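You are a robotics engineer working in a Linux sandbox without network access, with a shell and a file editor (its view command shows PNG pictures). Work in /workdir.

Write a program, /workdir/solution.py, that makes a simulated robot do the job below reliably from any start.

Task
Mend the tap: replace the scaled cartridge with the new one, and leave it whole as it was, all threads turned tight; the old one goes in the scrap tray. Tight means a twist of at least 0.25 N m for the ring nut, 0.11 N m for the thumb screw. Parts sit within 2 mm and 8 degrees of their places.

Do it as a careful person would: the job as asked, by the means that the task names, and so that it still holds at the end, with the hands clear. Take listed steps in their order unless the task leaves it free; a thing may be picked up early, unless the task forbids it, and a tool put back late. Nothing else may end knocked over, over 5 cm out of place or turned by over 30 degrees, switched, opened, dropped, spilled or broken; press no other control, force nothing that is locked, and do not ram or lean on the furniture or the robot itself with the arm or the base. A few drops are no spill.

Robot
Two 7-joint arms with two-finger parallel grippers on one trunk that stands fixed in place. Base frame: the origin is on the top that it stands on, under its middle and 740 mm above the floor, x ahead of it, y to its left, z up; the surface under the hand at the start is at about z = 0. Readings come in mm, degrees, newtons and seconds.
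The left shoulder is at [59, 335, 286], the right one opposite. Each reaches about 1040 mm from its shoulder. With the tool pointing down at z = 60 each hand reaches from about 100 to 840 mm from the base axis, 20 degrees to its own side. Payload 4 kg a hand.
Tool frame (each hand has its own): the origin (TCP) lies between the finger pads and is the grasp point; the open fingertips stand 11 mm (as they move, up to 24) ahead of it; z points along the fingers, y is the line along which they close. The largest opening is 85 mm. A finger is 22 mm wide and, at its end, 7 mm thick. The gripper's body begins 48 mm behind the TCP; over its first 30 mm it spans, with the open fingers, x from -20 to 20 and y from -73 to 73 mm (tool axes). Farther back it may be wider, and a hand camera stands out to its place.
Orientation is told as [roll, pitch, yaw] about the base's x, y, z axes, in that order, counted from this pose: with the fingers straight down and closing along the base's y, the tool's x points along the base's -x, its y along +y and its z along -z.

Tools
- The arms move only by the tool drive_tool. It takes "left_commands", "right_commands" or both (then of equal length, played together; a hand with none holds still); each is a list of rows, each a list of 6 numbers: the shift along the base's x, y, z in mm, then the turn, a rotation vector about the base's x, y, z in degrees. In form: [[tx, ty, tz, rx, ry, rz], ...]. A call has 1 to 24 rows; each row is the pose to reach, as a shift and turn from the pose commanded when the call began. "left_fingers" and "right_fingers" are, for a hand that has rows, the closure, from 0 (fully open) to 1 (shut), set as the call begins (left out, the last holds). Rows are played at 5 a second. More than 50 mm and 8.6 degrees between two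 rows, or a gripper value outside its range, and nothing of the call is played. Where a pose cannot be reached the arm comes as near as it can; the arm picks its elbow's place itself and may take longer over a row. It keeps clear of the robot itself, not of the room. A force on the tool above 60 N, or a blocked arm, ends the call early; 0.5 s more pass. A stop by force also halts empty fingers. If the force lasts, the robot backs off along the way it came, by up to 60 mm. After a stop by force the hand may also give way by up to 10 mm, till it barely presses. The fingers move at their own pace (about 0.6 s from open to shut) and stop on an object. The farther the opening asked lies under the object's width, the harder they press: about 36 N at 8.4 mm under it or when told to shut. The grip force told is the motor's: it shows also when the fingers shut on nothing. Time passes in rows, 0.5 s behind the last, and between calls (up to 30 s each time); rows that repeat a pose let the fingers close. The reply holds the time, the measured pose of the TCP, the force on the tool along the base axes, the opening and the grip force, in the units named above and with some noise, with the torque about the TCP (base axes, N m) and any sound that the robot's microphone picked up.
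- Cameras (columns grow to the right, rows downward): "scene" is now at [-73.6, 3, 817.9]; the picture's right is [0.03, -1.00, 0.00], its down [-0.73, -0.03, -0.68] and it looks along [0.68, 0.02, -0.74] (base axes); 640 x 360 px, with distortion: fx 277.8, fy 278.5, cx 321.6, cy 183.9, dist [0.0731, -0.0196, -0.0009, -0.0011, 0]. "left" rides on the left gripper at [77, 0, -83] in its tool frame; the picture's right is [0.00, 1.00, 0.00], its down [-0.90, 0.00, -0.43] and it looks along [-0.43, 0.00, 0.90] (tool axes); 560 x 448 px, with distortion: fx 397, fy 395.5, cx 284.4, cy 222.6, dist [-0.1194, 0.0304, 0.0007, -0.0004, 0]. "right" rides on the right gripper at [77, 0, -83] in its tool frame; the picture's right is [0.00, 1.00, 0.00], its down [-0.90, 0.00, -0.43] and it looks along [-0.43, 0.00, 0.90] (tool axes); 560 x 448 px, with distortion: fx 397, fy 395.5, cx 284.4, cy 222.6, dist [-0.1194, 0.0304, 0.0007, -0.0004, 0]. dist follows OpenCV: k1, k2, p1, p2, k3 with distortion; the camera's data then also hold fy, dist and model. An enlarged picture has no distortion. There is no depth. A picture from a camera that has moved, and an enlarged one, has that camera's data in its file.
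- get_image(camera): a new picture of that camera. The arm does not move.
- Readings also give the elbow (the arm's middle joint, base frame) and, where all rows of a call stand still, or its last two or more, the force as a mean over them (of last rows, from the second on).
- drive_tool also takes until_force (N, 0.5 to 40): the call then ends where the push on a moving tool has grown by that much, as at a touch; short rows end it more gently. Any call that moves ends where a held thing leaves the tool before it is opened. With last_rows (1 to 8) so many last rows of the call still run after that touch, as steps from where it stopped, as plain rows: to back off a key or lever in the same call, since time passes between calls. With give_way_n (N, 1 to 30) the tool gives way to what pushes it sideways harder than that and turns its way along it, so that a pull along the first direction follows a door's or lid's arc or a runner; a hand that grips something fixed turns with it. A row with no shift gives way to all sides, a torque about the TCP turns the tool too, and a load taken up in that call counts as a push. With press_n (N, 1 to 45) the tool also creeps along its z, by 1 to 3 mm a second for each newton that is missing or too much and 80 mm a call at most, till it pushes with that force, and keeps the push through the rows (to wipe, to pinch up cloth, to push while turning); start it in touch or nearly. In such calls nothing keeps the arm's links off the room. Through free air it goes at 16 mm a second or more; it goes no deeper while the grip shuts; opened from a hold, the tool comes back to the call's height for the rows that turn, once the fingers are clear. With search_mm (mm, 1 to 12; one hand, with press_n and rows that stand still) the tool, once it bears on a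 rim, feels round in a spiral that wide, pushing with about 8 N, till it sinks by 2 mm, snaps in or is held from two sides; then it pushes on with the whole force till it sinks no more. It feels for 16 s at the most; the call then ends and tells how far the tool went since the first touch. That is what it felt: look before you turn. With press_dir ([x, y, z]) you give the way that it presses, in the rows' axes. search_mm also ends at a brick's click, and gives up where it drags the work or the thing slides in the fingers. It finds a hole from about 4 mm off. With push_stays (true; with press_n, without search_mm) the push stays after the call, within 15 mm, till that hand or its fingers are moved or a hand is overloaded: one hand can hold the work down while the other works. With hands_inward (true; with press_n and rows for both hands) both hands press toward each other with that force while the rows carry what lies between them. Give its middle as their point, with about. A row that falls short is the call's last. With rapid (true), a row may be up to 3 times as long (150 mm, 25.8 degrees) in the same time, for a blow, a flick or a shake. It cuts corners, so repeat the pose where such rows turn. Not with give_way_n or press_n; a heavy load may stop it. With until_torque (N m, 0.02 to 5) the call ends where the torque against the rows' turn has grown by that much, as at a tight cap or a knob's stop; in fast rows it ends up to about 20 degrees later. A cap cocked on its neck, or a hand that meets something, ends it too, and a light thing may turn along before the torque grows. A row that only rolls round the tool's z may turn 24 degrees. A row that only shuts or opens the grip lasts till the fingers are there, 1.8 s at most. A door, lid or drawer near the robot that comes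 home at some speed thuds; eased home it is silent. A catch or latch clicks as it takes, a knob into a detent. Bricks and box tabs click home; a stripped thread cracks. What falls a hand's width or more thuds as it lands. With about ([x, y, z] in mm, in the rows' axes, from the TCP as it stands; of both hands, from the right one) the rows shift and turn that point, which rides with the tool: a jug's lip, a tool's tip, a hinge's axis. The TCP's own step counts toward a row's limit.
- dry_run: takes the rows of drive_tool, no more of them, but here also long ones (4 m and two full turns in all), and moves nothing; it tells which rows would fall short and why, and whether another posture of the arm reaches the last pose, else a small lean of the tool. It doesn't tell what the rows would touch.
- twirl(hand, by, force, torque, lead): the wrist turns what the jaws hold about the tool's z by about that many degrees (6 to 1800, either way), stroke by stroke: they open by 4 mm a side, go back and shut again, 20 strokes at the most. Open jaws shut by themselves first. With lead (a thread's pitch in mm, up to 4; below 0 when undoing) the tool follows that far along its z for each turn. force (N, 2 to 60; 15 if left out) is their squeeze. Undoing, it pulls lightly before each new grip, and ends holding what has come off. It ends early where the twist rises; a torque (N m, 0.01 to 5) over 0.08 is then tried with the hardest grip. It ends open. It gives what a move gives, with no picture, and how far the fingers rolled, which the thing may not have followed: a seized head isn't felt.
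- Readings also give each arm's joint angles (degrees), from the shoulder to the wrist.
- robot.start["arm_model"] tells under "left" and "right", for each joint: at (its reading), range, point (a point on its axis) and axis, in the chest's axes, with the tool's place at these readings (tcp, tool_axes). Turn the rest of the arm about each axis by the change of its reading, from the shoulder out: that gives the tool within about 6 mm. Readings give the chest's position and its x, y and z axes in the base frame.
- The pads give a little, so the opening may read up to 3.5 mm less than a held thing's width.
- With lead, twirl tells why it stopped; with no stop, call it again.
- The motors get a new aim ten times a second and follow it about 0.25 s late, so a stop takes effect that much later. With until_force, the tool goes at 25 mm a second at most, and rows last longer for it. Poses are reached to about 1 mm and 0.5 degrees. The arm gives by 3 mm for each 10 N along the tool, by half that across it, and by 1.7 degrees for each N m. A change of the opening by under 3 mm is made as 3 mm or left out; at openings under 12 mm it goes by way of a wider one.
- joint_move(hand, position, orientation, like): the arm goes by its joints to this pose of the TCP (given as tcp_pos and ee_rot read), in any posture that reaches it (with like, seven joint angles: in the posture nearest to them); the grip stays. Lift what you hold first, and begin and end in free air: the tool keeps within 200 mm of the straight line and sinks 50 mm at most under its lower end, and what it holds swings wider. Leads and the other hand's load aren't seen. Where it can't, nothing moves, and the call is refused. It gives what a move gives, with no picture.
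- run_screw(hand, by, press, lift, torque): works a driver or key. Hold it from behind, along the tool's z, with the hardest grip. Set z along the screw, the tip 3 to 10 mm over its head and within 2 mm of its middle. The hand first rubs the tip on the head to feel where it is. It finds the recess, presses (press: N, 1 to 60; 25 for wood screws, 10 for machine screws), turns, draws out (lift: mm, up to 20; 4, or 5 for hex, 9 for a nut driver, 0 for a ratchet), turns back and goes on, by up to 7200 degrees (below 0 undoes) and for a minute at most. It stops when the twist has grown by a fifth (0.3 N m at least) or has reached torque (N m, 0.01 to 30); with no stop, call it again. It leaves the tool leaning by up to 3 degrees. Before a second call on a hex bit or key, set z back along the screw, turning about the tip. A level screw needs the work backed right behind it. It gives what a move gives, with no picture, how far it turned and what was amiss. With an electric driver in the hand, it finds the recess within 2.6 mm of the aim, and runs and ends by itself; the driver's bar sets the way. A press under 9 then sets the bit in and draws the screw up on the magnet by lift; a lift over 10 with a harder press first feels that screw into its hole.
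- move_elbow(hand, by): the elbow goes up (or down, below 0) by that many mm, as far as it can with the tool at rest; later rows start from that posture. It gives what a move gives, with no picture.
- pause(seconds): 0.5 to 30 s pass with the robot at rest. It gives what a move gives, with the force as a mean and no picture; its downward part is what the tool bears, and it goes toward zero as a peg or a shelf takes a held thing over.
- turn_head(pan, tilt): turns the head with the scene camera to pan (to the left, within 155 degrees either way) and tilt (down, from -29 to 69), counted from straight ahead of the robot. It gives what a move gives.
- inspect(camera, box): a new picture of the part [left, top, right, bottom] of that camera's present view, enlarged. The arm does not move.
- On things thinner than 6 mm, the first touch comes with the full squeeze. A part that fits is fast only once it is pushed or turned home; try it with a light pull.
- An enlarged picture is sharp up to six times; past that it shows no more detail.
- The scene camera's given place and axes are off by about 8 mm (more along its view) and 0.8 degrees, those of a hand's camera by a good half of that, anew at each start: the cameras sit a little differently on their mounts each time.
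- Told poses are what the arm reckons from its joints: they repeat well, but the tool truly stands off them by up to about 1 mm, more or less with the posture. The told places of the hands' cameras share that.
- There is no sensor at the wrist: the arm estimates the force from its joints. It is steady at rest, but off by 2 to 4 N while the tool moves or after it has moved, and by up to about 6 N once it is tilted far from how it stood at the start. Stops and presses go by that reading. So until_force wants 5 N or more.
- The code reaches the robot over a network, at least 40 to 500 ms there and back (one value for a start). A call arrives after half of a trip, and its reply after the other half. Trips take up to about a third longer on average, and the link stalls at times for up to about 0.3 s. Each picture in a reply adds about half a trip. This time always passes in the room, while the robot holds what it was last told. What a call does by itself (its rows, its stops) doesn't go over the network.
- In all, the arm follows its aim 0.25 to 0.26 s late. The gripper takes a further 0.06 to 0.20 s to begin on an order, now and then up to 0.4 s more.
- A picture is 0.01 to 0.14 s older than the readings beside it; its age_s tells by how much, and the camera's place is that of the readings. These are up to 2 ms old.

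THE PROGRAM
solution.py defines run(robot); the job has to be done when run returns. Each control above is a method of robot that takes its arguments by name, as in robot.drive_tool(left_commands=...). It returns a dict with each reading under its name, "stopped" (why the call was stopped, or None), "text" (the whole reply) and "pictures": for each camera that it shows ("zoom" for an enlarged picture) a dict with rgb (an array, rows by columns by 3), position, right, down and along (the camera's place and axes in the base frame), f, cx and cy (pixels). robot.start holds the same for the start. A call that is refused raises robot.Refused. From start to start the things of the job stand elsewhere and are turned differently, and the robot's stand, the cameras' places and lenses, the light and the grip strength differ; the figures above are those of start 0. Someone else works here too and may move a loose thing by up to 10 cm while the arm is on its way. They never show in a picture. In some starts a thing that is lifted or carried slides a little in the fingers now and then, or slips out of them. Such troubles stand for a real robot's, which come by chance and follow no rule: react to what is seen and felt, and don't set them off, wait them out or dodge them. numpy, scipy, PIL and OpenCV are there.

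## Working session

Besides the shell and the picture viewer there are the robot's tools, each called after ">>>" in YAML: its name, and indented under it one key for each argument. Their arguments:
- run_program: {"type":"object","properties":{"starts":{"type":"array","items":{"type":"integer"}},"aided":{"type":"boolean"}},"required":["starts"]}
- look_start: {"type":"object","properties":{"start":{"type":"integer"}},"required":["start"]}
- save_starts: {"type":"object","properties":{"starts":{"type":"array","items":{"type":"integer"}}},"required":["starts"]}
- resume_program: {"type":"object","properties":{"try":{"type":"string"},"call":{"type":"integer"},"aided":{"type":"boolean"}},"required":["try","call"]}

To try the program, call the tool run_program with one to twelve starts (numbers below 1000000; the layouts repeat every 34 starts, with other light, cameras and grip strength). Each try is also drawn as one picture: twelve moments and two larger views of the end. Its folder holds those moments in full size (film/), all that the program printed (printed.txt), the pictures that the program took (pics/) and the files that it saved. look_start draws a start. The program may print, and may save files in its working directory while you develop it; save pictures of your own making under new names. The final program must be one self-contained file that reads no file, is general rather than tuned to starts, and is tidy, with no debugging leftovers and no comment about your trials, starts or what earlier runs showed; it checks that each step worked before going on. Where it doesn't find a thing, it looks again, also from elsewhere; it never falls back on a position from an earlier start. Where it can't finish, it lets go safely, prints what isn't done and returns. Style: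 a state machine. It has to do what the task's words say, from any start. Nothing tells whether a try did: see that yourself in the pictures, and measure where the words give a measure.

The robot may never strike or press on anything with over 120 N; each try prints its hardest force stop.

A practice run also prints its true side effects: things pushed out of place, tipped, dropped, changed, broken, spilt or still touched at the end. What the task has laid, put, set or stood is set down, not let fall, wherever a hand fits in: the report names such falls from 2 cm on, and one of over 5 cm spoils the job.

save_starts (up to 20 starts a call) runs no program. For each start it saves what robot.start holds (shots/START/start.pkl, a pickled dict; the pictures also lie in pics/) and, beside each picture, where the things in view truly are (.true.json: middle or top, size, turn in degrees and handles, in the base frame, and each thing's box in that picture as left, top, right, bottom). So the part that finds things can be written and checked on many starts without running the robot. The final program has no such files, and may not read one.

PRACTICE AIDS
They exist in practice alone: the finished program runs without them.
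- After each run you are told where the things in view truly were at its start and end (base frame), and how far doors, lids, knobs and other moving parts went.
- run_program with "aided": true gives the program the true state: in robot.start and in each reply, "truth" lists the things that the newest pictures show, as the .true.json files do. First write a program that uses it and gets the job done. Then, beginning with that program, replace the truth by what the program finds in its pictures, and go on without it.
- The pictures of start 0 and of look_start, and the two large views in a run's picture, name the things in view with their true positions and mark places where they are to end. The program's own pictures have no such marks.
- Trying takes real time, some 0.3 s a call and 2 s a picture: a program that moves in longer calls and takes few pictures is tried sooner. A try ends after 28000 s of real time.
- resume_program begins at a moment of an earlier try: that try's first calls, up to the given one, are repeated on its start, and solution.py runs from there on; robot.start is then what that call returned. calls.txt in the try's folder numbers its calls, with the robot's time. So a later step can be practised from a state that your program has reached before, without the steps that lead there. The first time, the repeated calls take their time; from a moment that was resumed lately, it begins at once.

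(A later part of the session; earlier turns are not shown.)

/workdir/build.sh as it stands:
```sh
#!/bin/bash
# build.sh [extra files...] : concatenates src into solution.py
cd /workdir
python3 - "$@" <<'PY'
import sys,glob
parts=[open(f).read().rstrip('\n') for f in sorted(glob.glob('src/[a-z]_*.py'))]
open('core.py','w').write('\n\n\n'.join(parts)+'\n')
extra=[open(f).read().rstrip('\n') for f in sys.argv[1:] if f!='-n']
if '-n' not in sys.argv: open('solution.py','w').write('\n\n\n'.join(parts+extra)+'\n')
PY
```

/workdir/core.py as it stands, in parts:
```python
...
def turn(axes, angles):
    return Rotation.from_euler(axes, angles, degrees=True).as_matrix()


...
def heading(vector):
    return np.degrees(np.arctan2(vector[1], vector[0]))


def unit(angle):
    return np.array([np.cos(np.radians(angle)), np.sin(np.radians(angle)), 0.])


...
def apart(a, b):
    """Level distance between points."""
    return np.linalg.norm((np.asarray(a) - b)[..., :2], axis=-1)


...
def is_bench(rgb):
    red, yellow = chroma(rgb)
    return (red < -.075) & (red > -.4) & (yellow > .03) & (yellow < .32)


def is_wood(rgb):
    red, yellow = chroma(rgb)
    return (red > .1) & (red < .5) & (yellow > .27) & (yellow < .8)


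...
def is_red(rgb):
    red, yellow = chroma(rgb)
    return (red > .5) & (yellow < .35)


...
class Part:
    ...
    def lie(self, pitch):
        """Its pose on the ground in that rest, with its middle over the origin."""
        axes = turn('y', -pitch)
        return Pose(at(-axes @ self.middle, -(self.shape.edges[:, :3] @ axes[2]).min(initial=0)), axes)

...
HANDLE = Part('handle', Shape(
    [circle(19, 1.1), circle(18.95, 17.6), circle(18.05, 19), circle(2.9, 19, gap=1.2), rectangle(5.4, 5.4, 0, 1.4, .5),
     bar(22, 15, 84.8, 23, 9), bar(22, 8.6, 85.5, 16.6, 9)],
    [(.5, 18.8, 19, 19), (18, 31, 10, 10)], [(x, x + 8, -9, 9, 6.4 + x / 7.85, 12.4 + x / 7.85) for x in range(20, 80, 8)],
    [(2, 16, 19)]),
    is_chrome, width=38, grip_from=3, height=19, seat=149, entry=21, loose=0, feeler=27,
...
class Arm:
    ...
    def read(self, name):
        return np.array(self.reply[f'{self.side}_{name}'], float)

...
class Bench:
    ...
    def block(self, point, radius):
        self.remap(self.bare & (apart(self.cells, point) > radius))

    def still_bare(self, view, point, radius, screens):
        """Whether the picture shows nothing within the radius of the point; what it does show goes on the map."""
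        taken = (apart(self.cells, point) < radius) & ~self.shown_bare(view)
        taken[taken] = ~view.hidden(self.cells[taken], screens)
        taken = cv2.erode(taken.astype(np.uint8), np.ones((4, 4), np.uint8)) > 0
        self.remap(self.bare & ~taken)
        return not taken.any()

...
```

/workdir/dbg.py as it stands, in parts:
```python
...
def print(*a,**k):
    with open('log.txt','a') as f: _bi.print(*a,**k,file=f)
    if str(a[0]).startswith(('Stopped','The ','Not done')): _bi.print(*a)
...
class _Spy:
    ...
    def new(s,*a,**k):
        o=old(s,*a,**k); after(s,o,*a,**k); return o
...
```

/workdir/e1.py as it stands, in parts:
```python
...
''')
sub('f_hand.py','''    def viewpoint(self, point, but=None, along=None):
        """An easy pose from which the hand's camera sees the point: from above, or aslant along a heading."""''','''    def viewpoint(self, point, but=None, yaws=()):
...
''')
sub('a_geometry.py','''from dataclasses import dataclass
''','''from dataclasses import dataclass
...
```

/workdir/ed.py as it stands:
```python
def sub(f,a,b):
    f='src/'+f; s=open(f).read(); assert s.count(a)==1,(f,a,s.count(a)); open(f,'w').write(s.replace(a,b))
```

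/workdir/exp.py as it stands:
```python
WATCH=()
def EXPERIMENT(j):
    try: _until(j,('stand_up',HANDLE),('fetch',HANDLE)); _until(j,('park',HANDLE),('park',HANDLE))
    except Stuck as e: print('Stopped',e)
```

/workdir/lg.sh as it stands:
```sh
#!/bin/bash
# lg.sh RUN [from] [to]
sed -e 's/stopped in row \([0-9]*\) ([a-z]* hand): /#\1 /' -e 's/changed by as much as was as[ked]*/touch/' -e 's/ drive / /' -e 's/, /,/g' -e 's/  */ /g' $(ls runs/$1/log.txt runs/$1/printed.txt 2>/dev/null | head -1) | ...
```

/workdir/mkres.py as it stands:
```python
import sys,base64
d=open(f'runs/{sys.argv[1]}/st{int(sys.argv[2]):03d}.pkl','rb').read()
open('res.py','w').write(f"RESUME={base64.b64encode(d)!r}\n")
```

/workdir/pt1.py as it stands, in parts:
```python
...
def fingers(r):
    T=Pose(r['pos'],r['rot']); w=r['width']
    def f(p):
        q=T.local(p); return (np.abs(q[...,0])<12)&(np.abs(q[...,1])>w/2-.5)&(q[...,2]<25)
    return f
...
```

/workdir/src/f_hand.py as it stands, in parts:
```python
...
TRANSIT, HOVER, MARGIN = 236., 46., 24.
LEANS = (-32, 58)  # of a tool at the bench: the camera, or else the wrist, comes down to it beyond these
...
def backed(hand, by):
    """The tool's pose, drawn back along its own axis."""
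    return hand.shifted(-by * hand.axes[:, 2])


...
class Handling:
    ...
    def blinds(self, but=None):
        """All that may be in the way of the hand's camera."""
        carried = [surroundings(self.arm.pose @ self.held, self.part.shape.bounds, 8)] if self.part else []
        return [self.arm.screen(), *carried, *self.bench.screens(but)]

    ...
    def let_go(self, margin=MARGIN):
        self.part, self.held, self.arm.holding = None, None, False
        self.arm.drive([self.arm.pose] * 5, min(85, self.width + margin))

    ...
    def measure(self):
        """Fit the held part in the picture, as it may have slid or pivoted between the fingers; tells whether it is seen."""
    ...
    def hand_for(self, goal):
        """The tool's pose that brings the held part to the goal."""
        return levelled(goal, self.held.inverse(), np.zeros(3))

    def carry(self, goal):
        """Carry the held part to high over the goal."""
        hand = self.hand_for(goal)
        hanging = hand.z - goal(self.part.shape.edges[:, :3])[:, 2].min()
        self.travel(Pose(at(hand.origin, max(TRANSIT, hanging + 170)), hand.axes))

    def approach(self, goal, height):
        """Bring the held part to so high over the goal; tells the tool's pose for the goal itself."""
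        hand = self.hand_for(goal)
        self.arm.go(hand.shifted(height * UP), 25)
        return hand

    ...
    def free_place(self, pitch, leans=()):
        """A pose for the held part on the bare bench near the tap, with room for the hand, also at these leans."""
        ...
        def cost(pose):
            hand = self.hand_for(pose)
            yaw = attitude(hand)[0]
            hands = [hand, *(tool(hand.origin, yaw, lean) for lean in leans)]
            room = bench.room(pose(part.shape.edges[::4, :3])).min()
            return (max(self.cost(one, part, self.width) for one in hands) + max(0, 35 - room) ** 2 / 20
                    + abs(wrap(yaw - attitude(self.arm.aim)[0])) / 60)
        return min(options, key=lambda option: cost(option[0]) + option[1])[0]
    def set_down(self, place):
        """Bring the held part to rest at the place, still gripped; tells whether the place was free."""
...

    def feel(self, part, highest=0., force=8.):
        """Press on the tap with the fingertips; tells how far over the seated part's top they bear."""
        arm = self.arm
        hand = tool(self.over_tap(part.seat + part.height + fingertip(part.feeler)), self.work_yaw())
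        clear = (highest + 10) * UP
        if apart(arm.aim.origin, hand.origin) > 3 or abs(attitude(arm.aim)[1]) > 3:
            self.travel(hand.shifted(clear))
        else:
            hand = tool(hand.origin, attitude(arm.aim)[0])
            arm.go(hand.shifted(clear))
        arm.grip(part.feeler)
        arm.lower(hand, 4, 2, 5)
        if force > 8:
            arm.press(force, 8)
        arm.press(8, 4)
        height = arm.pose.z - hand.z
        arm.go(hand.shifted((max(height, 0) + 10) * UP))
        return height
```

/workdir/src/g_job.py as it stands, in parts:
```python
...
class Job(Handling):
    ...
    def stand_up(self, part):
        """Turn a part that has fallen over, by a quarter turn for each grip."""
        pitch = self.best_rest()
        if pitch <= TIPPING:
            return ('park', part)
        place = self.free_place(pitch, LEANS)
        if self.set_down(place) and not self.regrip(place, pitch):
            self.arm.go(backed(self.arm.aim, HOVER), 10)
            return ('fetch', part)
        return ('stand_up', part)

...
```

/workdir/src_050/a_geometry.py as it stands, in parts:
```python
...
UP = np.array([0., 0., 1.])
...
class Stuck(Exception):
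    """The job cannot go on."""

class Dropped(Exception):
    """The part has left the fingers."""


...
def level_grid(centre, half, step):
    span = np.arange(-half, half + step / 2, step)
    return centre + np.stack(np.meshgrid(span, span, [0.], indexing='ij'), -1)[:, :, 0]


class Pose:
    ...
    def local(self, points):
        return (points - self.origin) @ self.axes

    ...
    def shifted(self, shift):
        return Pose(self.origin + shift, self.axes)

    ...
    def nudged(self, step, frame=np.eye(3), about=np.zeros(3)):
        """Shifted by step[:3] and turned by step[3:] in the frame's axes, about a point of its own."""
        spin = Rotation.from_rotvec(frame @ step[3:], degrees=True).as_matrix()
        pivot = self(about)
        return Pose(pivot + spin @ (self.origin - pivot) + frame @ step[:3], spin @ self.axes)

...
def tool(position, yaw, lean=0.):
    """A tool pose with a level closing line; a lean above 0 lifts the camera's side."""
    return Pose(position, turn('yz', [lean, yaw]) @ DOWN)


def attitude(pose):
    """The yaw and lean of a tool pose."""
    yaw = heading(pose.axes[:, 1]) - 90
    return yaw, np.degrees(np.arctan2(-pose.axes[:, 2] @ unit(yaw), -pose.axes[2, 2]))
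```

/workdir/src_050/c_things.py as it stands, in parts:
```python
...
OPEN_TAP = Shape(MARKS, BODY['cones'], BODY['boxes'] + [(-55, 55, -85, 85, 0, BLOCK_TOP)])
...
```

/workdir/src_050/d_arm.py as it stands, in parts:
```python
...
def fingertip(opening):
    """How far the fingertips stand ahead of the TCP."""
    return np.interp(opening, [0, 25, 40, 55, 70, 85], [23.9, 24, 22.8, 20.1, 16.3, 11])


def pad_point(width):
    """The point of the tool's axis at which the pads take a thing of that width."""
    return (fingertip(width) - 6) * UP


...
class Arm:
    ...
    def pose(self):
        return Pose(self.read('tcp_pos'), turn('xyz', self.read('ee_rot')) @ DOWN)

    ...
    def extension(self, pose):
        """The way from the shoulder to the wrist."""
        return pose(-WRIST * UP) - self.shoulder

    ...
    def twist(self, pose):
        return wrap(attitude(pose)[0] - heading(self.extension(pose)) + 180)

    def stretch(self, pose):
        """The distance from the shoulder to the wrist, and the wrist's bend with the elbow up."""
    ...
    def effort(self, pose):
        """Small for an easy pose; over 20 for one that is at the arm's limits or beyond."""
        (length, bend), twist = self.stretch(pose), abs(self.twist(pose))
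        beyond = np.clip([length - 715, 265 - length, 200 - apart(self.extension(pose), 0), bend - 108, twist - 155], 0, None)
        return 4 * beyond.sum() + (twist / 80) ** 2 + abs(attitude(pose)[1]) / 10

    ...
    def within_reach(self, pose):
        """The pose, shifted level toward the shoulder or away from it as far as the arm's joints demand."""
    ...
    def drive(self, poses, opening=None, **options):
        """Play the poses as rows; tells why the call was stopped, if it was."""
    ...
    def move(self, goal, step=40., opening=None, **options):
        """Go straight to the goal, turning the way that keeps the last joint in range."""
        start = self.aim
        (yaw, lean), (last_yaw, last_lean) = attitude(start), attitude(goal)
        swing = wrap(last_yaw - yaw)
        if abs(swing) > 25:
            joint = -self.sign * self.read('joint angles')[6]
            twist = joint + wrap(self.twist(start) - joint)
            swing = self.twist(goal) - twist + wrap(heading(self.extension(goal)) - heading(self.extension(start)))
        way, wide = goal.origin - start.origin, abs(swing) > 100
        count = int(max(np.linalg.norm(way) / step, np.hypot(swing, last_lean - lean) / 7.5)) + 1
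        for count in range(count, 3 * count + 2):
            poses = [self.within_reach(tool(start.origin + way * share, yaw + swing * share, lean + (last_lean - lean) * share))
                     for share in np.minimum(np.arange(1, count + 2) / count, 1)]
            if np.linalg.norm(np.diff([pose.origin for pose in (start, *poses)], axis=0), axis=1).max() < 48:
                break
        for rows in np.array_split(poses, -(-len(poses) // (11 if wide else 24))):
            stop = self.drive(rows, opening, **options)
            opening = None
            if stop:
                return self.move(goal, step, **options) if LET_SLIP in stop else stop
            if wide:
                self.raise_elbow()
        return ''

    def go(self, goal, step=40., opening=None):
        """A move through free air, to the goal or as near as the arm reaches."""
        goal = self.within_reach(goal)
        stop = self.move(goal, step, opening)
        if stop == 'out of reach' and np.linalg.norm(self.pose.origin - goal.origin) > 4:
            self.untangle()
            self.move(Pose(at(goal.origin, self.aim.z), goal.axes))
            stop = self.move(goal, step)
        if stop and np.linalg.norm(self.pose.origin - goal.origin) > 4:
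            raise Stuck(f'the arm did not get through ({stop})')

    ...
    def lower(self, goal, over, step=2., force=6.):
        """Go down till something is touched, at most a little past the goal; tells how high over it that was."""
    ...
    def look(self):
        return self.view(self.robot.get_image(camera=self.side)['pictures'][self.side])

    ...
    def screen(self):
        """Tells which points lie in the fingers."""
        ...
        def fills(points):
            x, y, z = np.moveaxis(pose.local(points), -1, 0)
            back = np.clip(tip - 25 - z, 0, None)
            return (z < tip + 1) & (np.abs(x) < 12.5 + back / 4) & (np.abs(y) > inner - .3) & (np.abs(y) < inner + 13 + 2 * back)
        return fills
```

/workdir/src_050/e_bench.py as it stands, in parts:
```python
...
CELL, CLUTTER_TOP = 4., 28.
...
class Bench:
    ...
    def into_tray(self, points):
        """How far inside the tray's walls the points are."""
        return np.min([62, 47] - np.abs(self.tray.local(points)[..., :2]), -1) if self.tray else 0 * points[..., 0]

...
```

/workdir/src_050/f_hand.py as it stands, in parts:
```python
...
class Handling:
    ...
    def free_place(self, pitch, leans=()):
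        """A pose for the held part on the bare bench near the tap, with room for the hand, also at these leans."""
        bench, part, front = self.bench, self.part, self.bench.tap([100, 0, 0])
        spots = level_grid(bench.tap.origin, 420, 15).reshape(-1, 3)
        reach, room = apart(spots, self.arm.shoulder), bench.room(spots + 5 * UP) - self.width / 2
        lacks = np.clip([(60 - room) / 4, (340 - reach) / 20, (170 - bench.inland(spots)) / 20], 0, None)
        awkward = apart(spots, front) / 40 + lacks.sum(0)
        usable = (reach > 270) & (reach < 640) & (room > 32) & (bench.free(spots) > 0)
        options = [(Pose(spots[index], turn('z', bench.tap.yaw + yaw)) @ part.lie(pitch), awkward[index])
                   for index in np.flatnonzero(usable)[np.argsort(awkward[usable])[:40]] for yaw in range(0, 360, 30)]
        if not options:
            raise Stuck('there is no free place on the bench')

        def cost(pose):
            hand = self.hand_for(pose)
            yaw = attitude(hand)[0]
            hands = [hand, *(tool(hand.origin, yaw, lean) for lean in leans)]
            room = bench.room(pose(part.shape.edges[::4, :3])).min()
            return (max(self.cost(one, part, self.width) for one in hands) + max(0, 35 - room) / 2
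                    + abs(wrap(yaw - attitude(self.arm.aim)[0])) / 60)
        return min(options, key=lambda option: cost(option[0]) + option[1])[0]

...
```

>>> resume_program:
  try: "051_start60"
  call: 148
  aided: true

```text
start 60: the program crashed; ended at 361 s after 3 calls; force stops 0; side effects: mt lever is still touched; picture: runs/053_start60/film.png
truly, at the start (base frame, mm): new cartridge middle [274.0, -213.0, 36.0], turned 90.0 degrees; mixer handle middle [347.0, -250.0, 162.0], turned -90.0 degrees; dome cover middle [380.0, -250.0, 131.0], turned -90.0 degrees; thumb screw middle [380.0, -250.0, 169.0], turned -90.0 degrees; scrap top [350.0, -540.0, 4.0], turned -90.0 degrees; scrap tray middle [350.0, -540.0, 15.0], turned -90.0 degrees; cartridge holder middle [350.0, -35.0, 9.0], turned -90.0 degrees
truly, at the end (base frame, mm): new cartridge middle [274.0, -213.0, 36.0], turned 90.0 degrees; mixer handle middle [512.0, -546.0, 256.0], turned -176.0 degrees; dome cover middle [380.0, -250.0, 131.0], turned -90.0 degrees; thumb screw middle [476.0, -112.0, 10.0], turned 28.0 degrees; scaled cartridge middle [380.0, -250.0, 129.0], turned -90.0 degrees; scrap top [350.0, -541.0, 4.0], turned -90.0 degrees; scrap tray middle [350.0, -541.0, 15.0], turned -90.0 degrees
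Traceback (most recent call last):
  File "solution.py", line 1830, in run
    EXPERIMENT(j) if EXPERIMENT else j.run()
    ~~~~~~~~~~^^^
  File "solution.py", line 1879, in EXPERIMENT
    try: _until(j,('stand_up',HANDLE),('fetch',HANDLE)); _until(j,('park',HANDLE),('park',HANDLE))
         ~~~~~~^^^^^^^^^^^^^^^^^^^^^^^^^^^^^^^^^^^^^^^^
  File "solution.py", line 1856, in _until
    try: d=getattr(j,state[0])(*state[1:])
           ~~~~~~~~~~~~~~~~~~~^^^^^^^^^^^^
  File "solution.py", line 1561, in park
    if not self.set_down(place):
           ~~~~~~~~~~~~~^^^^^^^
  File "solution.py", line 1335, in set_down
    self.carry(place)
    ~~~~~~~~~~^^^^^^^
  File "solution.py", line 1295, in carry
    self.travel(Pose(at(hand.origin, max(TRANSIT, hanging + 170)), hand.axes))
    ~~~~~~~~~~~^^^^^^^^^^^^^^^^^^^^^^^^^^^^^^^^^^^^^^^^^^^^^^^^^^^^^^^^^^^^^^^
  File "solution.py", line 1118, in travel
    arm.go(tool(at(position, TRANSIT + 50), yaw))
    ~~~~~~^^^^^^^^^^^^^^^^^^^^^^^^^^^^^^^^^^^^^^^
  File "solution.py", line 799, in go
    stop = self.move(goal, step, opening)
  File "solution.py", line 788, in move
    stop = self.drive(rows, opening, **options)
  File "solution.py", line 754, in drive
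    self.reply = self.robot.drive_tool(**options)
                 ~~~~~~~~~~~~~~~~~~~~~^^^^^^^^^^^
  File "solution.py", line 1747, in f
    o=a(**kw); j=_D.job; arm=j.arm; _D.calls+=1
Refused: row 1 steps farther than a row can; nothing moved
```

```bash
cd /workdir && python3 mkres.py 050_start60 142 && ./build.sh dbg.py res.py drops.py exp.py && echo ok
```

```text
ok
```

>>> resume_program:
  try: "050_start60"
  call: 142
  aided: true

```text
start 60: the program ran to its end; ended at 595 s after 105 calls; force stops 0; side effects: mt lever is still touched; picture: runs/054_start60/film.png
truly, at the start (base frame, mm): new cartridge middle [274.0, -213.0, 36.0], turned 90.0 degrees; mixer handle middle [347.0, -250.0, 162.0], turned -90.0 degrees; dome cover middle [380.0, -250.0, 131.0], turned -90.0 degrees; thumb screw middle [380.0, -250.0, 169.0], turned -90.0 degrees; scrap top [350.0, -540.0, 4.0], turned -90.0 degrees; scrap tray middle [350.0, -540.0, 15.0], turned -90.0 degrees; cartridge holder middle [350.0, -35.0, 9.0], turned -90.0 degrees
truly, at the end (base frame, mm): new cartridge middle [274.0, -213.0, 36.0], turned 90.0 degrees; mixer handle middle [500.0, -560.0, 197.0], turned -90.0 degrees; dome cover middle [380.0, -250.0, 131.0], turned -90.0 degrees; thumb screw middle [476.0, -112.0, 10.0], turned 28.0 degrees; scaled cartridge middle [380.0, -250.0, 129.0], turned -90.0 degrees; scrap top [350.0, -541.0, 4.0], turned -90.0 degrees; scrap tray middle [350.0, -541.0, 15.0], turned -90.0 degrees; tap leaflet middle [626.0, -157.0, 133.0], turned -80.0 degrees
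Stopped the arm did not get through (out of reach)
detours: []
```

```bash
cd /workdir && ./lg.sh 054_start60 | grep -v "identify.*None\|strays\|locate" | head -60
```

```text
== stand up the handle c142 t344
 held [43.28,0.56,-2.93] [179.7,13.4,0.0] => [504.6,-585.3,59.4] y89.8 t178.1 [0.65,0.72] true [506.0,-553.0,50.0] y-1.0 t176
 [364] p[507.6,-544.4,28.7] r[-0.1,-17.1,89.4] F[-1.4,1.0,1.3] w20.0 #12 touch 
 sight [506.1,-588.1,20.3] y89.2 t176.7 [0.66] true [506.0,-554.0,9.0] y0.0 t176
 close True 20.0 33.1 [89.2,58.7] ([30.92,-0.02,56.41],[180.0,-62.0,0.0])
== stand up the handle c155 t373
== park the handle c155 t373
 held [31.04,-0.06,56.33] [179.3,-62.5,-0.6] => [262.4,-82.6,55.4] y-0.4 t61.7 [0.75,0.72] true [232.5,-82.0,91.0] y90.0 t62
 [394] p[291.4,-82.4,74.1] r[-0.2,-55.7,179.7] F[-2.0,-1.2,1.5] w20.0 #11 touch 
 sight None [0.03] true [331.0,-73.0,9.0] y-105.0 t176
 identify [298.0,-64.0,-0.0] [298.3,-64.3,-0.2] y-11.7 t0.0 [0.74,0.67] true [331.0,-73.0,9.0] y-105.0 t176
 identify [298.0,-64.0,-0.0] [297.9,-63.7,20.2] y-15.0 t175.7 [0.61,0.7] true [331.0,-73.0,9.0] y-105.0 t176
== fetch the handle c174 t416
 identify [298.0,-64.0,-0.0] [297.2,-64.1,-0.2] y-10.8 t0.0 [0.75,0.69] true [331.0,-73.0,9.0] y-105.0 t176
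 identify [297.0,-64.0,-0.0] [297.9,-63.2,20.3] y-15.1 t174.9 [0.63,0.71] true [331.0,-73.0,9.0] y-105.0 t176
 sight [296.6,-63.4,20.7] y-14.8 t174.6 [0.56] true [331.0,-73.0,9.0] y-105.0 t176
 [448] p[360.1,-79.4,42.3] r[-0.3,-30.7,165.2] F[-2.1,-0.6,2.2] w42.4 #8 touch 
 [450] p[360.4,-79.8,42.3] r[-0.4,-30.6,165.2] F[-1.7,-0.9,1.3] w42.4 #3 touch 
== fetch the handle c186 t452
 identify [298.0,-63.0,-0.0] [298.2,-64.3,-0.2] y-10.7 t0.0 [0.73,0.7] true [331.0,-73.0,9.0] y-105.0 t176
 identify [298.0,-64.0,-0.0] [297.2,-63.5,19.3] y-15.1 t175.4 [0.6,0.68] true [331.0,-73.0,9.0] y-105.0 t176
 sight [294.5,-62.8,19.7] y-14.9 t174.4 [0.57] true [331.0,-73.0,9.0] y-105.0 t176
 [480] p[357.9,-79.2,42.5] r[0.0,-30.4,164.9] F[-1.7,-1.3,1.4] w42.0 #8 touch 
 [481] p[358.1,-79.3,42.5] r[-0.3,-30.3,165.0] F[-1.8,-0.8,1.3] w42.0 #3 touch 
 [498] 5 p[326.3,-132.9,32.6] r[0.0,-0.2,179.9] F[-0.2,1.6,3.5] w0.0 
== fetch the handle c206 t500
 identify [287.0,-106.0,-0.0] [287.7,-106.1,19.2] y-27.5 t176.5 [0.73,0.78] true [318.0,-121.0,9.0] y-117.0 t176
 identify [288.0,-106.0,-0.0] [288.0,-105.3,20.6] y-27.4 t176.5 [0.56,0.7] true [318.0,-121.0,9.0] y-117.0 t176
 sight [288.1,-105.1,20.1] y-27.3 t176.1 [0.77] true [318.0,-121.0,9.0] y-117.0 t176
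 sight [287.6,-105.1,19.9] y-27.3 t177.1 [0.79] true [318.0,-121.0,9.0] y-117.0 t176
 close True 20.0 32.6 [-207.2,14.9] ([-44.84,-0.17,-4.78],[0.2,-12.1,-0.0])
== stand up the handle c220 t533
 held [-44.4,0.35,-5.19] [-0.4,-11.7,-0.2] => [505.8,-544.6,60.1] y-59.4 t175.5 [0.79,0.79] true [523.0,-574.0,50.0] y-150.0 t175
 [550] p[528.2,-582.5,27.4] r[-0.1,15.5,119.6] F[-1.2,0.2,1.0] w20.0 #12 touch 
 sight [505.2,-542.7,19.6] y-60.3 t175.9 [0.73] true [523.0,-573.0,9.0] y-150.0 t176
 close True 20.0 32.9 [-240.4,-31.5] ([-45.83,0.09,36.98],[-0.1,35.6,0.0])
== stand up the handle c233 t560
== park the handle c233 t560
 [574] p[470.5,-551.6,145.7] r[0.1,74.2,180.0] F[1.4,0.4,-2.6] w20.0 OUT OF REACH
 UNTANGLE [-50.0,12.0,15.0,138.0,-105.0,66.0,148.0]
 [592] p[474.6,-559.7,210.5] r[-2.4,82.2,177.6] F[1.7,0.4,-2.4] w20.0 OUT OF REACH
Stopped the arm did not get through (out of reach)
END {'new cartridge': '[274.0,-213.0,36.0] y90.0 t0','mixer handle': '[533.5,-560.0,197.0] y-90.0 t63','dome cover': '[380.0,-250.0,131.0] y-90.0 t0','thumb screw': '[476.0,-112.0,10.0] y28.
```

```bash
cd /workdir && cp src_050/f_hand.py src_050/g_job.py src/ && cat > x2.py <<'E'
from ed import sub
sub('f_hand.py', "spots = level_grid(bench.tap.origin, 420, 15).reshape(-1, 3)", "spots = level_grid(bench.tap.origin, 420, 42 if leans else 15).reshape(-1, 3)")
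sub('f_hand.py', "+ max(0, 35 - room) / 2\n", "+ max(0, 35 - room) ** 2 / 20\n")
sub('f_hand.py', '''    def feel(self, part, highest=0., force=8.):''', '''    def lay_over(self):
        """The handle does not stand on its hub's flank, so it is pressed down from there and pivots between the fingers."""
        arm, held, pads = self.arm, self.held, pad_point(self.width)
        pivot, rim = held.local(pads), np.array([-HANDLE.width / 2, 0, 0])
        steep, last = (attitude(self.hand_for(HANDLE.lie(pitch)))[1] for pitch in (72, 90))
        self.held = held.nudged(np.r_[np.zeros(4), 90, 0], held.axes, pivot)
        place, self.held = self.free_place(0, [steep]), held
        pitches = [72, 72, 72, *range(72, 11, -4)]
        poses = [place.nudged(np.r_[np.zeros(4), -pitch, 0], place.axes, rim) for pitch in pitches]
        if self.set_down(poses[0]):
            hands = [tool(np.zeros(3), attitude(arm.aim)[0], lean) for lean in np.interp(pitches, [12, 44], [last, steep])]
            start = arm.aim(pads) - poses[0](pivot)
            arm.drive([hand.shifted(start + pose(pivot) - hand(pads)) for hand, pose in zip(hands, poses)],
                      press_n=14, press_dir=[0, 0, -1])
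            self.let_go()
            self.bench.parts[HANDLE] = place
            arm.go(backed(arm.aim, HOVER), 10)

    def feel(self, part, highest=0., force=8.):''')
sub('g_job.py', '''        place = self.free_place(pitch, LEANS)
''', '''        if (part, pitch) == (HANDLE, 90):
            self.lay_over()
            return ('stand_up' if self.part else 'fetch', part)
        place = self.free_place(pitch, LEANS)
''')
sub('a_geometry.py', '''class Dropped(Exception):''', '''class OutOfReach(Stuck):
    """The arm does not get to a pose."""


class Dropped(Exception):''')
sub('d_arm.py', '''            raise Stuck(f'the arm did not get through ({stop})')''', '''            raise (OutOfReach if stop == 'out of reach' else Stuck)(f'the arm did not get through ({stop})')''')
sub('f_hand.py', '''        self.carry(place)
        if not bench.still_bare(arm.look(), middle, self.width / 2 + 25, self.blinds()):
            return False
        arm.go(self.hand_for(place).shifted(40 * UP))
        seen = self.measure()
        if arm.lower(self.approach(place, 16 if seen else 36), 12) > 11 and seen:
            bench.block(middle, self.width / 2)
            return False
        return True
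''', '''        with suppress(OutOfReach):
            self.carry(place)
            if not bench.still_bare(arm.look(), middle, self.width / 2 + 25, self.blinds()):
                return False
            arm.go(self.hand_for(place).shifted(40 * UP))
            seen = self.measure()
            if arm.lower(self.approach(place, 16 if seen else 36), 12) < 11 or not seen:
                return True
        bench.block(middle, self.width / 2)
        return False
''')
E
python3 x2.py && python3 mkres.py 050_start60 142 && ./build.sh dbg.py res.py drops.py exp.py && echo ok
```

```text
ok
```

>>> resume_program:
  try: "050_start60"
  call: 142
  aided: true

```text
start 60: the program ran to its end; ended at 466 s after 58 calls; force stops 0; side effects: none; picture: runs/055_start60/film.png
truly, at the start (base frame, mm): new cartridge middle [274.0, -213.0, 36.0], turned 90.0 degrees; mixer handle middle [347.0, -250.0, 162.0], turned -90.0 degrees; dome cover middle [380.0, -250.0, 131.0], turned -90.0 degrees; thumb screw middle [380.0, -250.0, 169.0], turned -90.0 degrees; scrap top [350.0, -540.0, 4.0], turned -90.0 degrees; scrap tray middle [350.0, -540.0, 15.0], turned -90.0 degrees; cartridge holder middle [350.0, -35.0, 9.0], turned -90.0 degrees
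truly, at the end (base frame, mm): new cartridge middle [274.0, -213.0, 36.0], turned 90.0 degrees; mixer handle middle [230.0, -73.0, 13.0], turned 0.0 degrees; dome cover middle [380.0, -250.0, 131.0], turned -90.0 degrees; thumb screw middle [476.0, -112.0, 10.0], turned 28.0 degrees; scaled cartridge middle [380.0, -250.0, 129.0], turned -90.0 degrees; cartridge holder middle [350.0, -35.0, 9.0], turned -90.0 degrees; tap leaflet middle [626.0, -157.0, 133.0], turned -80.0 degrees
detours: []
```

```bash
cd /workdir && ./lg.sh 055_start60 | grep -v "identify.*None\|strays\|locate" | head -16; python3 mkres.py 050_start60 106 && ./build.sh dbg.py res.py drops.py exp.py && echo ok
```

```text
== stand up the handle c142 t344
 held [43.21,0.52,-2.7] [179.7,13.3,-0.0] => [504.3,-585.4,58.7] y89.7 t178.1 [0.64,0.72] true [505.0,-553.0,50.0] y-1.0 t176
 [363] p[507.0,-545.4,29.1] r[-0.2,-17.3,89.5] F[-0.2,0.2,0.4] w20.0 #11 touch 
 sight [506.2,-588.7,20.1] y89.9 t176.7 [0.58] true [507.0,-554.0,9.0] y0.0 t176
 close True 20.0 32.6 [89.7,58.6] ([31.96,-0.2,56.84],[179.8,-61.9,-0.0])
== stand up the handle c155 t372
 held [32.24,-0.1,56.34] [-179.4,-62.7,0.6] => [505.0,-489.6,57.8] y-89.8 t71.1 [0.73,0.68] true [505.0,-453.5,93.0] y0.0 t71
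 [391] p[506.1,-506.5,81.2] r[0.1,-45.5,89.9] F[-1.7,-0.6,-0.9] w20.0 #11 touch 
 [396] 14 p[506.3,-555.4,29.1] r[0.0,-28.7,90.4] F[-2.0,0.2,6.6] w20.0 
== fetch the handle c167 t400
 identify [506.0,-486.0,-0.0] [505.6,-486.9,-0.2] y-89.8 t0.0 [0.68,0.63] true [505.4,-486.5,13.0] y1.0 t0
 identify [506.0,-487.0,-0.0] [506.1,-486.8,-0.2] y-89.7 t0.0 [0.63,0.53] true [505.4,-486.5,13.0] y1.0 t0
 sight [505.9,-487.2,-0.2] y-89.5 t0.0 [0.58] true [505.4,-486.5,13.0] y1.0 t0
 sight [505.7,-487.2,-0.2] y-89.6 t0.0 [0.75] true [505.4,-486.5,13.0] y1.0 t0
 close True 38.0 33.0 [-89.3,-0.1] ([-0.36,-0.0,25.8],[179.7,-0.1,-180.0])
== park the handle c187 t445
ok
```

>>> resume_program:
  try: "050_start60"
  call: 106
  aided: true

```text
start 60: the program ran to its end; ended at 370 s after 55 calls; force stops 0; side effects: none; picture: runs/056_start60/film.png
truly, at the start (base frame, mm): new cartridge middle [274.0, -213.0, 36.0], turned 90.0 degrees; mixer handle middle [347.0, -250.0, 162.0], turned -90.0 degrees; dome cover middle [380.0, -250.0, 131.0], turned -90.0 degrees; thumb screw middle [380.0, -250.0, 169.0], turned -90.0 degrees; scrap top [350.0, -540.0, 4.0], turned -90.0 degrees; scrap tray middle [350.0, -540.0, 15.0], turned -90.0 degrees; cartridge holder middle [350.0, -35.0, 9.0], turned -90.0 degrees
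truly, at the end (base frame, mm): new cartridge middle [274.0, -213.0, 36.0], turned 90.0 degrees; mixer handle middle [246.0, -69.0, 13.0], turned 29.0 degrees; dome cover middle [380.0, -250.0, 131.0], turned -90.0 degrees; thumb screw middle [476.0, -112.0, 10.0], turned 28.0 degrees; scaled cartridge middle [380.0, -250.0, 129.0], turned -90.0 degrees; cartridge holder middle [350.0, -35.0, 9.0], turned -90.0 degrees; tap leaflet middle [626.0, -157.0, 133.0], turned -80.0 degrees
detours: []
```

```bash
cd /workdir && ./lg.sh 056_start60 | grep -v "identify.*None\|strays\|locate" | head -16; awk 'length>125{print FILENAME": "FNR": "length}' src/*.py; python3 - <<'E'
import ast,re
s=open('/workdir/core.py').read()
t=ast.parse(s)
names=[]
for n in ast.walk(t):
    if isinstance(n,(ast.FunctionDef,ast.ClassDef)): names.append(n.name)
    elif isinstance(n,ast.Name) and isinstance(n.ctx,ast.Store): names.append(n.id)
    elif isinstance(n,ast.Attribute) and isinstance(n.ctx,ast.Store): names.append(n.attr)
    elif isinstance(n,ast.arg): names.append(n.arg)
for k in sorted(set(names)):
    if len(re.findall(r'\b'+k+r'\b',s))<2: print('unused',k)
E
```

```text
== stand up the handle c106 t261
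 held [-44.52,-0.15,38.4] [-0.3,34.9,0.2] => [331.2,181.9,58.0] y-60.9 t73.2 [0.48,0.61] true [313.2,210.0,98.0] y30.0 t72
 [293] p[343.5,160.9,66.7] r[0.9,73.3,-59.0] F[0.6,-1.0,-0.5] w20.0 #14 touch 
 [298] 14 p[365.9,121.1,22.7] r[0.0,55.5,-59.9] F[-5.9,0.2,18.4] w20.0 
== fetch the handle c125 t302
 identify [332.0,182.0,-0.0] [332.7,179.6,-0.2] y-59.2 t0.0 [0.63,0.53] true [332.2,180.0,13.0] y30.0 t0
 identify [333.0,180.0,-0.0] [332.2,179.8,-0.2] y-59.1 t0.0 [0.63,0.38] true [332.2,180.0,13.0] y30.0 t0
 sight [332.5,179.1,-0.2] y-59.5 t0.0 [0.69] true [332.2,180.0,13.0] y30.0 t0
 sight [332.3,179.2,-0.2] y-59.1 t0.0 [0.74] true [332.2,180.0,13.0] y30.0 t0
 close True 38.0 32.8 [-59.5,4.8] ([-0.21,0.0,26.37],[-179.5,4.8,180.0])
== park the handle c148 t351
 held [-0.0,0.1,26.39] [-179.4,4.6,179.9] => [229.1,-40.3,39.4] y-60.0 t0.9 [0.72,0.7] true [228.8,-40.7,52.0] y29.0 t0
 [364] p[231.0,-42.0,26.5] r[0.1,4.5,-60.6] F[-0.7,-0.3,1.1] w38.0 #10 touch 
 sight [230.4,-40.2,-0.2] y-60.3 t0.0 [0.72] true [229.8,-39.7,13.0] y29.0 t0
END {'new cartridge': '[274.0,-213.0,36.0] y90.0 t0','mixer handle': '[229.8,-39.7,13.0] y29.0 t0','dome cover': '[380.0,-250.0,131.0] y-90.0 t0','thumb screw': '[476.0,-112.0,10.0] y28.0 t9
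src/c_things.py: 163: 126
src/c_things.py: 173: 129
src/d_arm.py: 79: 126
src/d_arm.py: 138: 128
src/d_arm.py: 229: 129
src/e_bench.py: 133: 127
src/e_bench.py: 149: 126
src/f_hand.py: 103: 130
src/g_job.py: 101: 128
src/g_job.py: 197: 128
unused __call__
unused __matmul__
```

```bash
cd /workdir && ls start0/pics pics 2>/dev/null | head -20; ls runs/045_start10/pics | head; ls my dev | head -40; awk 'length>120{c++} END{print c}' src/*.py; awk 'length>122{print FILENAME": "FNR": "$0}' src/*.py
```

```text
pics:

start0/pics:
000_left.json
000_left.png
000_right.json
000_right.png
000_scene.json
000_scene.png
000_left.json
000_left.png
000_right.json
000_right.png
000_scene.json
000_scene.png
005_right.json
005_right.png
006_zoom.json
006_zoom.png
dev:

my:
cal.pkl
m.png
m1.png
mounts.pkl
19
src/c_things.py: 95:     [(.5, 18.8, 19, 19), (18, 31, 10, 10)], [(x, x + 8, -9, 9, 6.4 + x / 7.85, 12.4 + x / 7.85) for x in range(20, 80, 8)],
src/c_things.py: 163:     tiled = [pose.shifted(shift) for pose in poses for shift in level_grid(np.zeros(3), half - tile, 2 * tile).reshape(-1, 3)]
src/c_things.py: 173:     tipped = [pose.nudged(np.r_[0, 0, 0, slope * unit(way)], about=part.middle) for slope in slopes for way in range(0, 360, 15)]
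src/d_arm.py: 79:         beyond = np.clip([length - 715, 265 - length, 200 - apart(self.extension(pose), 0), bend - 108, twist - 155], 0, None)
src/d_arm.py: 138:             poses = [self.within_reach(tool(start.origin + way * share, yaw + swing * share, lean + (last_lean - lean) * share))
src/d_arm.py: 168:             before, aside = aside, abs((self.read('elbow') - self.shoulder) @ unit(heading(self.extension(self.pose)) + 90))
src/d_arm.py: 229:             return (z < tip + 1) & (np.abs(x) < 12.5 + back / 4) & (np.abs(y) > inner - .3) & (np.abs(y) < inner + 13 + 2 * back)
src/e_bench.py: 115:         odd = part.colour(colours) & np.select([self.into_tray(cells) > 0, cells[..., 2] > self.tap.z, self.clearing > CELL],
src/e_bench.py: 133:         feet = [self.tap @ Pose([-behind, 0, 0], turn('z', yaw)) for behind in range(132, 300, 4) for yaw in range(-20, 21, 2)]
src/e_bench.py: 149:         return [OPEN_TAP.screen(self.tap)] + [part.shape.screen(pose) for part, pose in self.parts.items() if part is not but]
src/f_hand.py: 94:             askew = min((abs(wrap(attitude(pose)[0] - yaw)) / 10 - back / 40 for yaw in yaws), default=abs(back - 35) / 30)
src/f_hand.py: 103:         places = [pose.shifted(far * unit(way)) for far, step in ((130, 90), (300, 60), (480, 45)) for way in range(0, 360, step)]
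src/f_hand.py: 219:         hands = [backed(tool(top, yaw, lean), fingertip(opening)) for yaw in range(0, 360, 15) for lean in (-20, 0, 20, 40)]
src/f_hand.py: 237:         """Fit the held part in the picture, as it may have slid or pivoted between the fingers; tells whether it is seen."""
src/f_hand.py: 319:         """The handle does not stand on its hub's flank, so it is pressed down from there and pivots between the fingers."""
src/f_hand.py: 328:             hands = [tool(np.zeros(3), attitude(arm.aim)[0], lean) for lean in np.interp(pitches, [12, 44], [last, steep])]
src/g_job.py: 101:             for half, step, turns, heights in ((45, 3, (-8, -4, 0, 4, 8), (-16, -8, 0, 8, 16)), (5, 1, (-2, 0, 2), (-4, 0, 4))):
src/g_job.py: 197:             return min(places, key=lambda place: arm.effort(self.hand_for(place)) + apart(place.origin, bench.tray.origin) / 10)
```

View /workdir/start0/pics/000_scene.png

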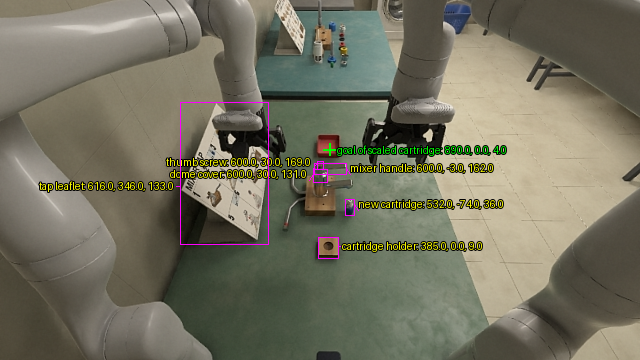

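```bash
cd /workdir && ls runs | head -5; ls runs/001*/pics runs/002*/pics | head -50; python3 - <<'E'
import glob
from PIL import Image
fs=sorted(glob.glob('/workdir/runs/001*/pics/*.png'))[:24]
W=Image.new('RGB',(6*220,4*176))
for i,f in enumerate(fs): W.paste(Image.open(f).convert('RGB').resize((220,176)),(i%6*220,i//6*176))
W.save('/workdir/o.png'); print([f.split('/')[-1] for f in fs])
E
```

```text
002_start1
004_start30
005_start0
006_start0
007_start0
runs/002_start1/pics:
000_left.json
000_left.png
000_right.json
000_right.png
000_scene.json
000_scene.png
[]ls: cannot access 'runs/001*/pics': No such file or directory
```

View /workdir/o.png

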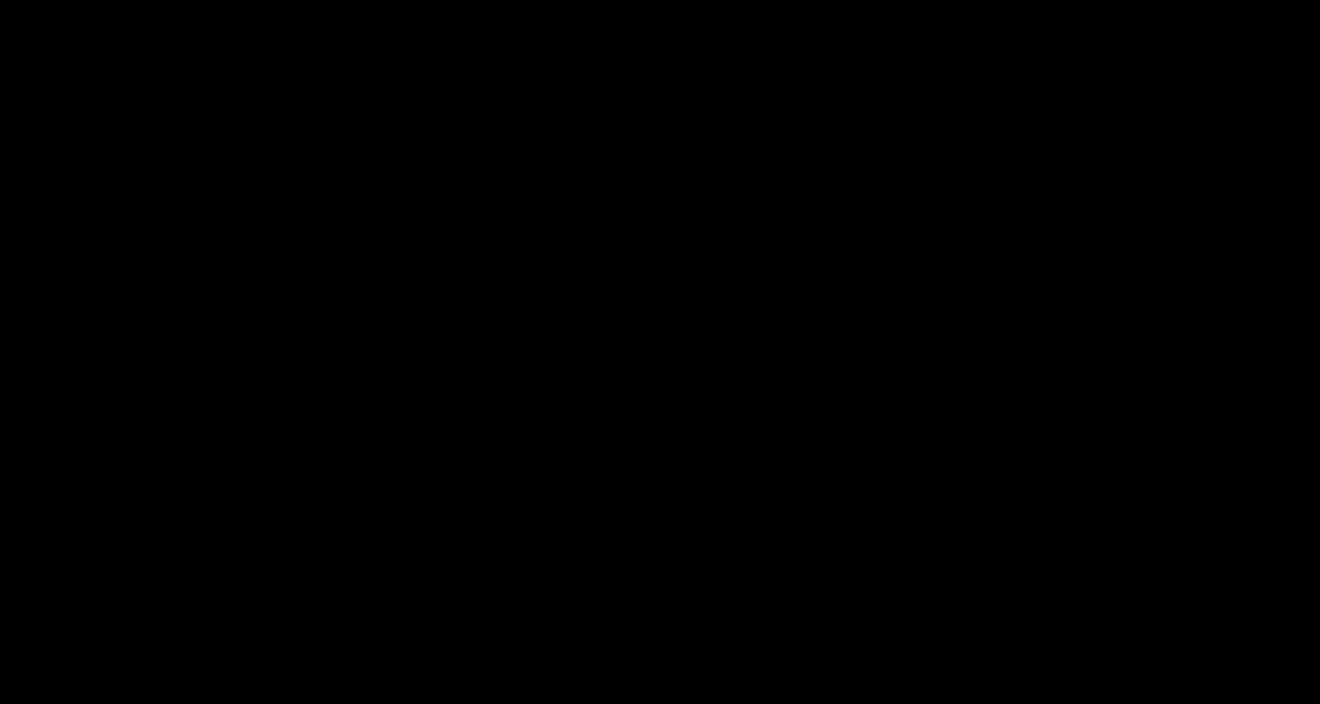

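```bash
cd /workdir && ls runs/050_start60/film | head -20; ls runs/005_start0/pics | head -30; python3 - <<'E'
import glob
from PIL import Image
f=sorted(glob.glob('/workdir/runs/050_start60/film/*'))[2]
im=Image.open(f); print(f,im.size)
w,h=im.size
im.crop((int(w*.1),0,int(w*.5),int(h*.55))).resize((1024,792),Image.LANCZOS).save('/workdir/o.png')
E
```

```text
00_0s.png
01_19s.png
02_45s.png
03_75s.png
04_96s.png
05_125s.png
06_150s.png
07_192s.png
08_234s.png
09_282s.png
10_358s.png
11_379s.png
000_left.json
000_left.png
000_right.json
000_right.png
000_scene.json
000_scene.png
052_right.json
052_right.png
055_right.json
055_right.png
058_right.json
058_right.png
/workdir/runs/050_start60/film/02_45s.png (640, 400)
```

View /workdir/o.png

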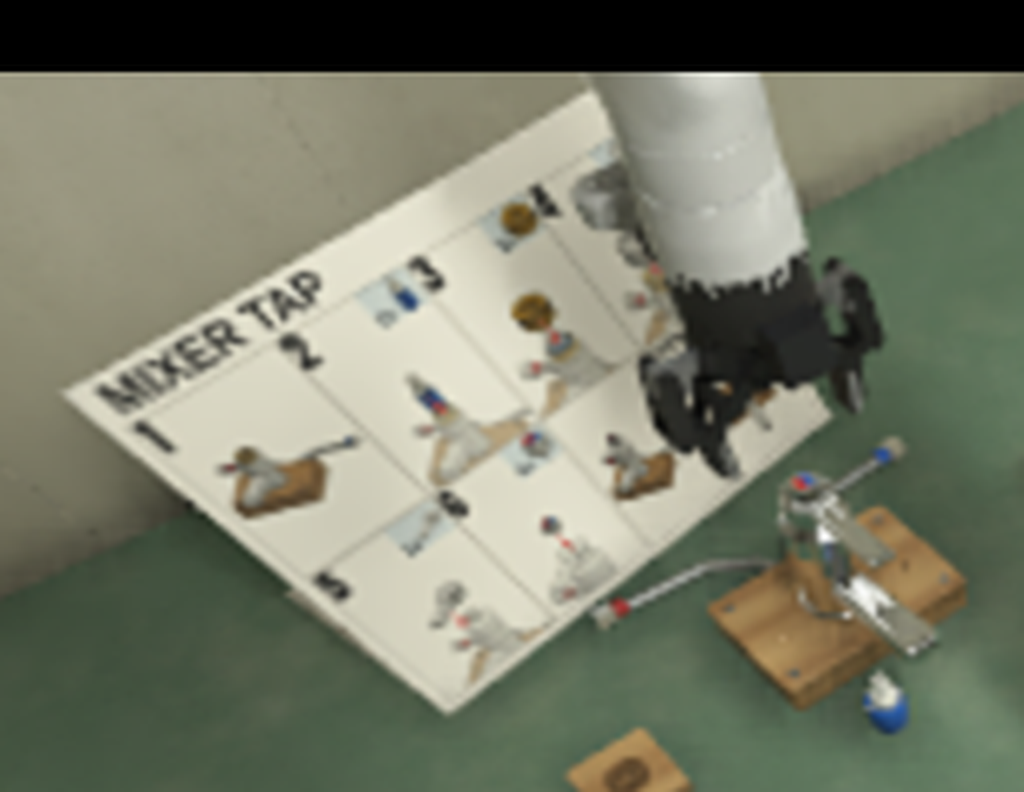

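```bash
cd /workdir && cat > x2.py <<'E'
from ed import sub
sub('c_things.py', "(18, 31, 10, 10)], [(x, x + 8, -9, 9, 6.4 + x / 7.85, 12.4 + x / 7.85) for x in range(20, 80, 8)],\n    [(2, 16, 19)]),",
    "(18, 31, 10, 10)],\n    [(x, x + 8, -9, 9, 6.4 + x / 7.85, 12.4 + x / 7.85) for x in range(20, 80, 8)], [(2, 16, 19)]),")
sub('c_things.py', "    tiled = [pose.shifted(shift) for pose in poses for shift in level_grid(np.zeros(3), half - tile, 2 * tile).reshape(-1, 3)]\n",
    "    tiles = level_grid(np.zeros(3), half - tile, 2 * tile).reshape(-1, 3)\n    tiled = [pose.shifted(shift) for pose in poses for shift in tiles]\n")
sub('c_things.py', "about=part.middle) for slope in slopes for way in range(0, 360, 15)]", "about=part.middle)\n              for slope in slopes for way in range(0, 360, 15)]")
sub('d_arm.py', """        (length, bend), twist = self.stretch(pose), abs(self.twist(pose))
        beyond = np.clip([length - 715, 265 - length, 200 - apart(self.extension(pose), 0), bend - 108, twist - 155], 0, None)
""", """        (length, bend), twist, level = self.stretch(pose), abs(self.twist(pose)), apart(self.extension(pose), 0)
        beyond = np.clip([length - 715, 265 - length, 200 - level, bend - 108, twist - 155], 0, None)
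""")
sub('d_arm.py', """        way, wide = goal.origin - start.origin, abs(swing) > 100
        count = int(max(np.linalg.norm(way) / step, np.hypot(swing, last_lean - lean) / 7.5)) + 1
        for count in range(count, 3 * count + 2):
            poses = [self.within_reach(tool(start.origin + way * share, yaw + swing * share, lean + (last_lean - lean) * share))
""", """        way, tip, wide = goal.origin - start.origin, last_lean - lean, abs(swing) > 100
        fewest = int(max(np.linalg.norm(way) / step, np.hypot(swing, tip) / 7.5)) + 1
        for count in range(fewest, 3 * fewest + 2):
            poses = [self.within_reach(tool(start.origin + way * share, yaw + swing * share, lean + tip * share))
""")
sub('d_arm.py', """            before, aside = aside, abs((self.read('elbow') - self.shoulder) @ unit(heading(self.extension(self.pose)) + 90))
""", """            across = unit(heading(self.extension(self.pose)) + 90)
            before, aside = aside, abs((self.read('elbow') - self.shoulder) @ across)
""")
sub('d_arm.py', """            back = np.clip(tip - 25 - z, 0, None)
            return (z < tip + 1) & (np.abs(x) < 12.5 + back / 4) & (np.abs(y) > inner - .3) & (np.abs(y) < inner + 13 + 2 * back)
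""", """            back, outward = np.clip(tip - 25 - z, 0, None), np.abs(y) - inner
            return (z < tip + 1) & (np.abs(x) < 12.5 + back / 4) & (outward > -.3) & (outward < 13 + 2 * back)
""")
sub('e_bench.py', """        odd = part.colour(colours) & np.select([self.into_tray(cells) > 0, cells[..., 2] > self.tap.z, self.clearing > CELL],
                                               [~is_red(colours), ~is_wood(colours), ~is_bench(colours)], False)
""", """        grounds = [self.into_tray(cells) > 0, cells[..., 2] > self.tap.z, self.clearing > CELL]
        odd = part.colour(colours) & np.select(grounds, [~is_red(colours), ~is_wood(colours), ~is_bench(colours)], False)
""")
sub('e_bench.py', "turn('z', yaw)) for behind in range(132, 300, 4) for yaw in range(-20, 21, 2)]", "turn('z', yaw))\n                for behind in range(132, 300, 4) for yaw in range(-20, 21, 2)]")
sub('e_bench.py', """        return [OPEN_TAP.screen(self.tap)] + [part.shape.screen(pose) for part, pose in self.parts.items() if part is not but]
""", """        others = [part.shape.screen(pose) for part, pose in self.parts.items() if part is not but]
        return [OPEN_TAP.screen(self.tap), *others]
""")
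sub('f_hand.py', "back / 40 for yaw in yaws), default=abs(back - 35) / 30)", "back / 40 for yaw in yaws),\n                        default=abs(back - 35) / 30)")
sub('f_hand.py', "[pose.shifted(far * unit(way)) for far, step in ((130", "[pose.shifted(far * unit(way))\n                  for far, step in ((130")
sub('f_hand.py', "fingertip(opening)) for yaw in range(0, 360, 15) for lean in (-20, 0, 20, 40)]", "fingertip(opening))\n                 for yaw in range(0, 360, 15) for lean in (-20, 0, 20, 40)]")
sub('f_hand.py', "Fit the held part in the picture, as it may have slid or pivoted between the fingers; tells whether it is seen.", "Fit the held part in the picture, as it may have moved between the fingers; tells whether it is seen.")
sub('f_hand.py', "The handle does not stand on its hub's flank, so it is pressed down from there and pivots between the fingers.", "Press the handle over from its hub's flank, where it cannot stand; it pivots between the fingers.")
sub('f_hand.py', """            hands = [tool(np.zeros(3), attitude(arm.aim)[0], lean) for lean in np.interp(pitches, [12, 44], [last, steep])]
            start = arm.aim(pads) - poses[0](pivot)
""", """            yaw, start = attitude(arm.aim)[0], arm.aim(pads) - poses[0](pivot)
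            hands = [tool(np.zeros(3), yaw, lean) for lean in np.interp(pitches, [12, 44], [last, steep])]
""")
sub('g_job.py', "(-16, -8, 0, 8, 16)), (5, 1, (-2, 0, 2), (-4, 0, 4))):", "(-16, -8, 0, 8, 16)),\n                                               (5, 1, (-2, 0, 2), (-4, 0, 4))):")
sub('g_job.py', """            return min(places, key=lambda place: arm.effort(self.hand_for(place)) + apart(place.origin, bench.tray.origin) / 10)
""", """            middle = bench.tray.origin
            return min(places, key=lambda place: arm.effort(self.hand_for(place)) + apart(place.origin, middle) / 10)
""")
E
python3 x2.py && awk 'length>120{print FILENAME": "FNR": "length": "$0}' src/*.py
```

```text
src/e_bench.py: 116: 121:         odd = part.colour(colours) & np.select(grounds, [~is_red(colours), ~is_wood(colours), ~is_bench(colours)], False)
src/e_bench.py: 155: 122:         solids += [(self.tap, (-2000, self.back, -2000, 2000, 0, 2000))] + [(Pose(np.zeros(3)), box) for box in self.body]
```

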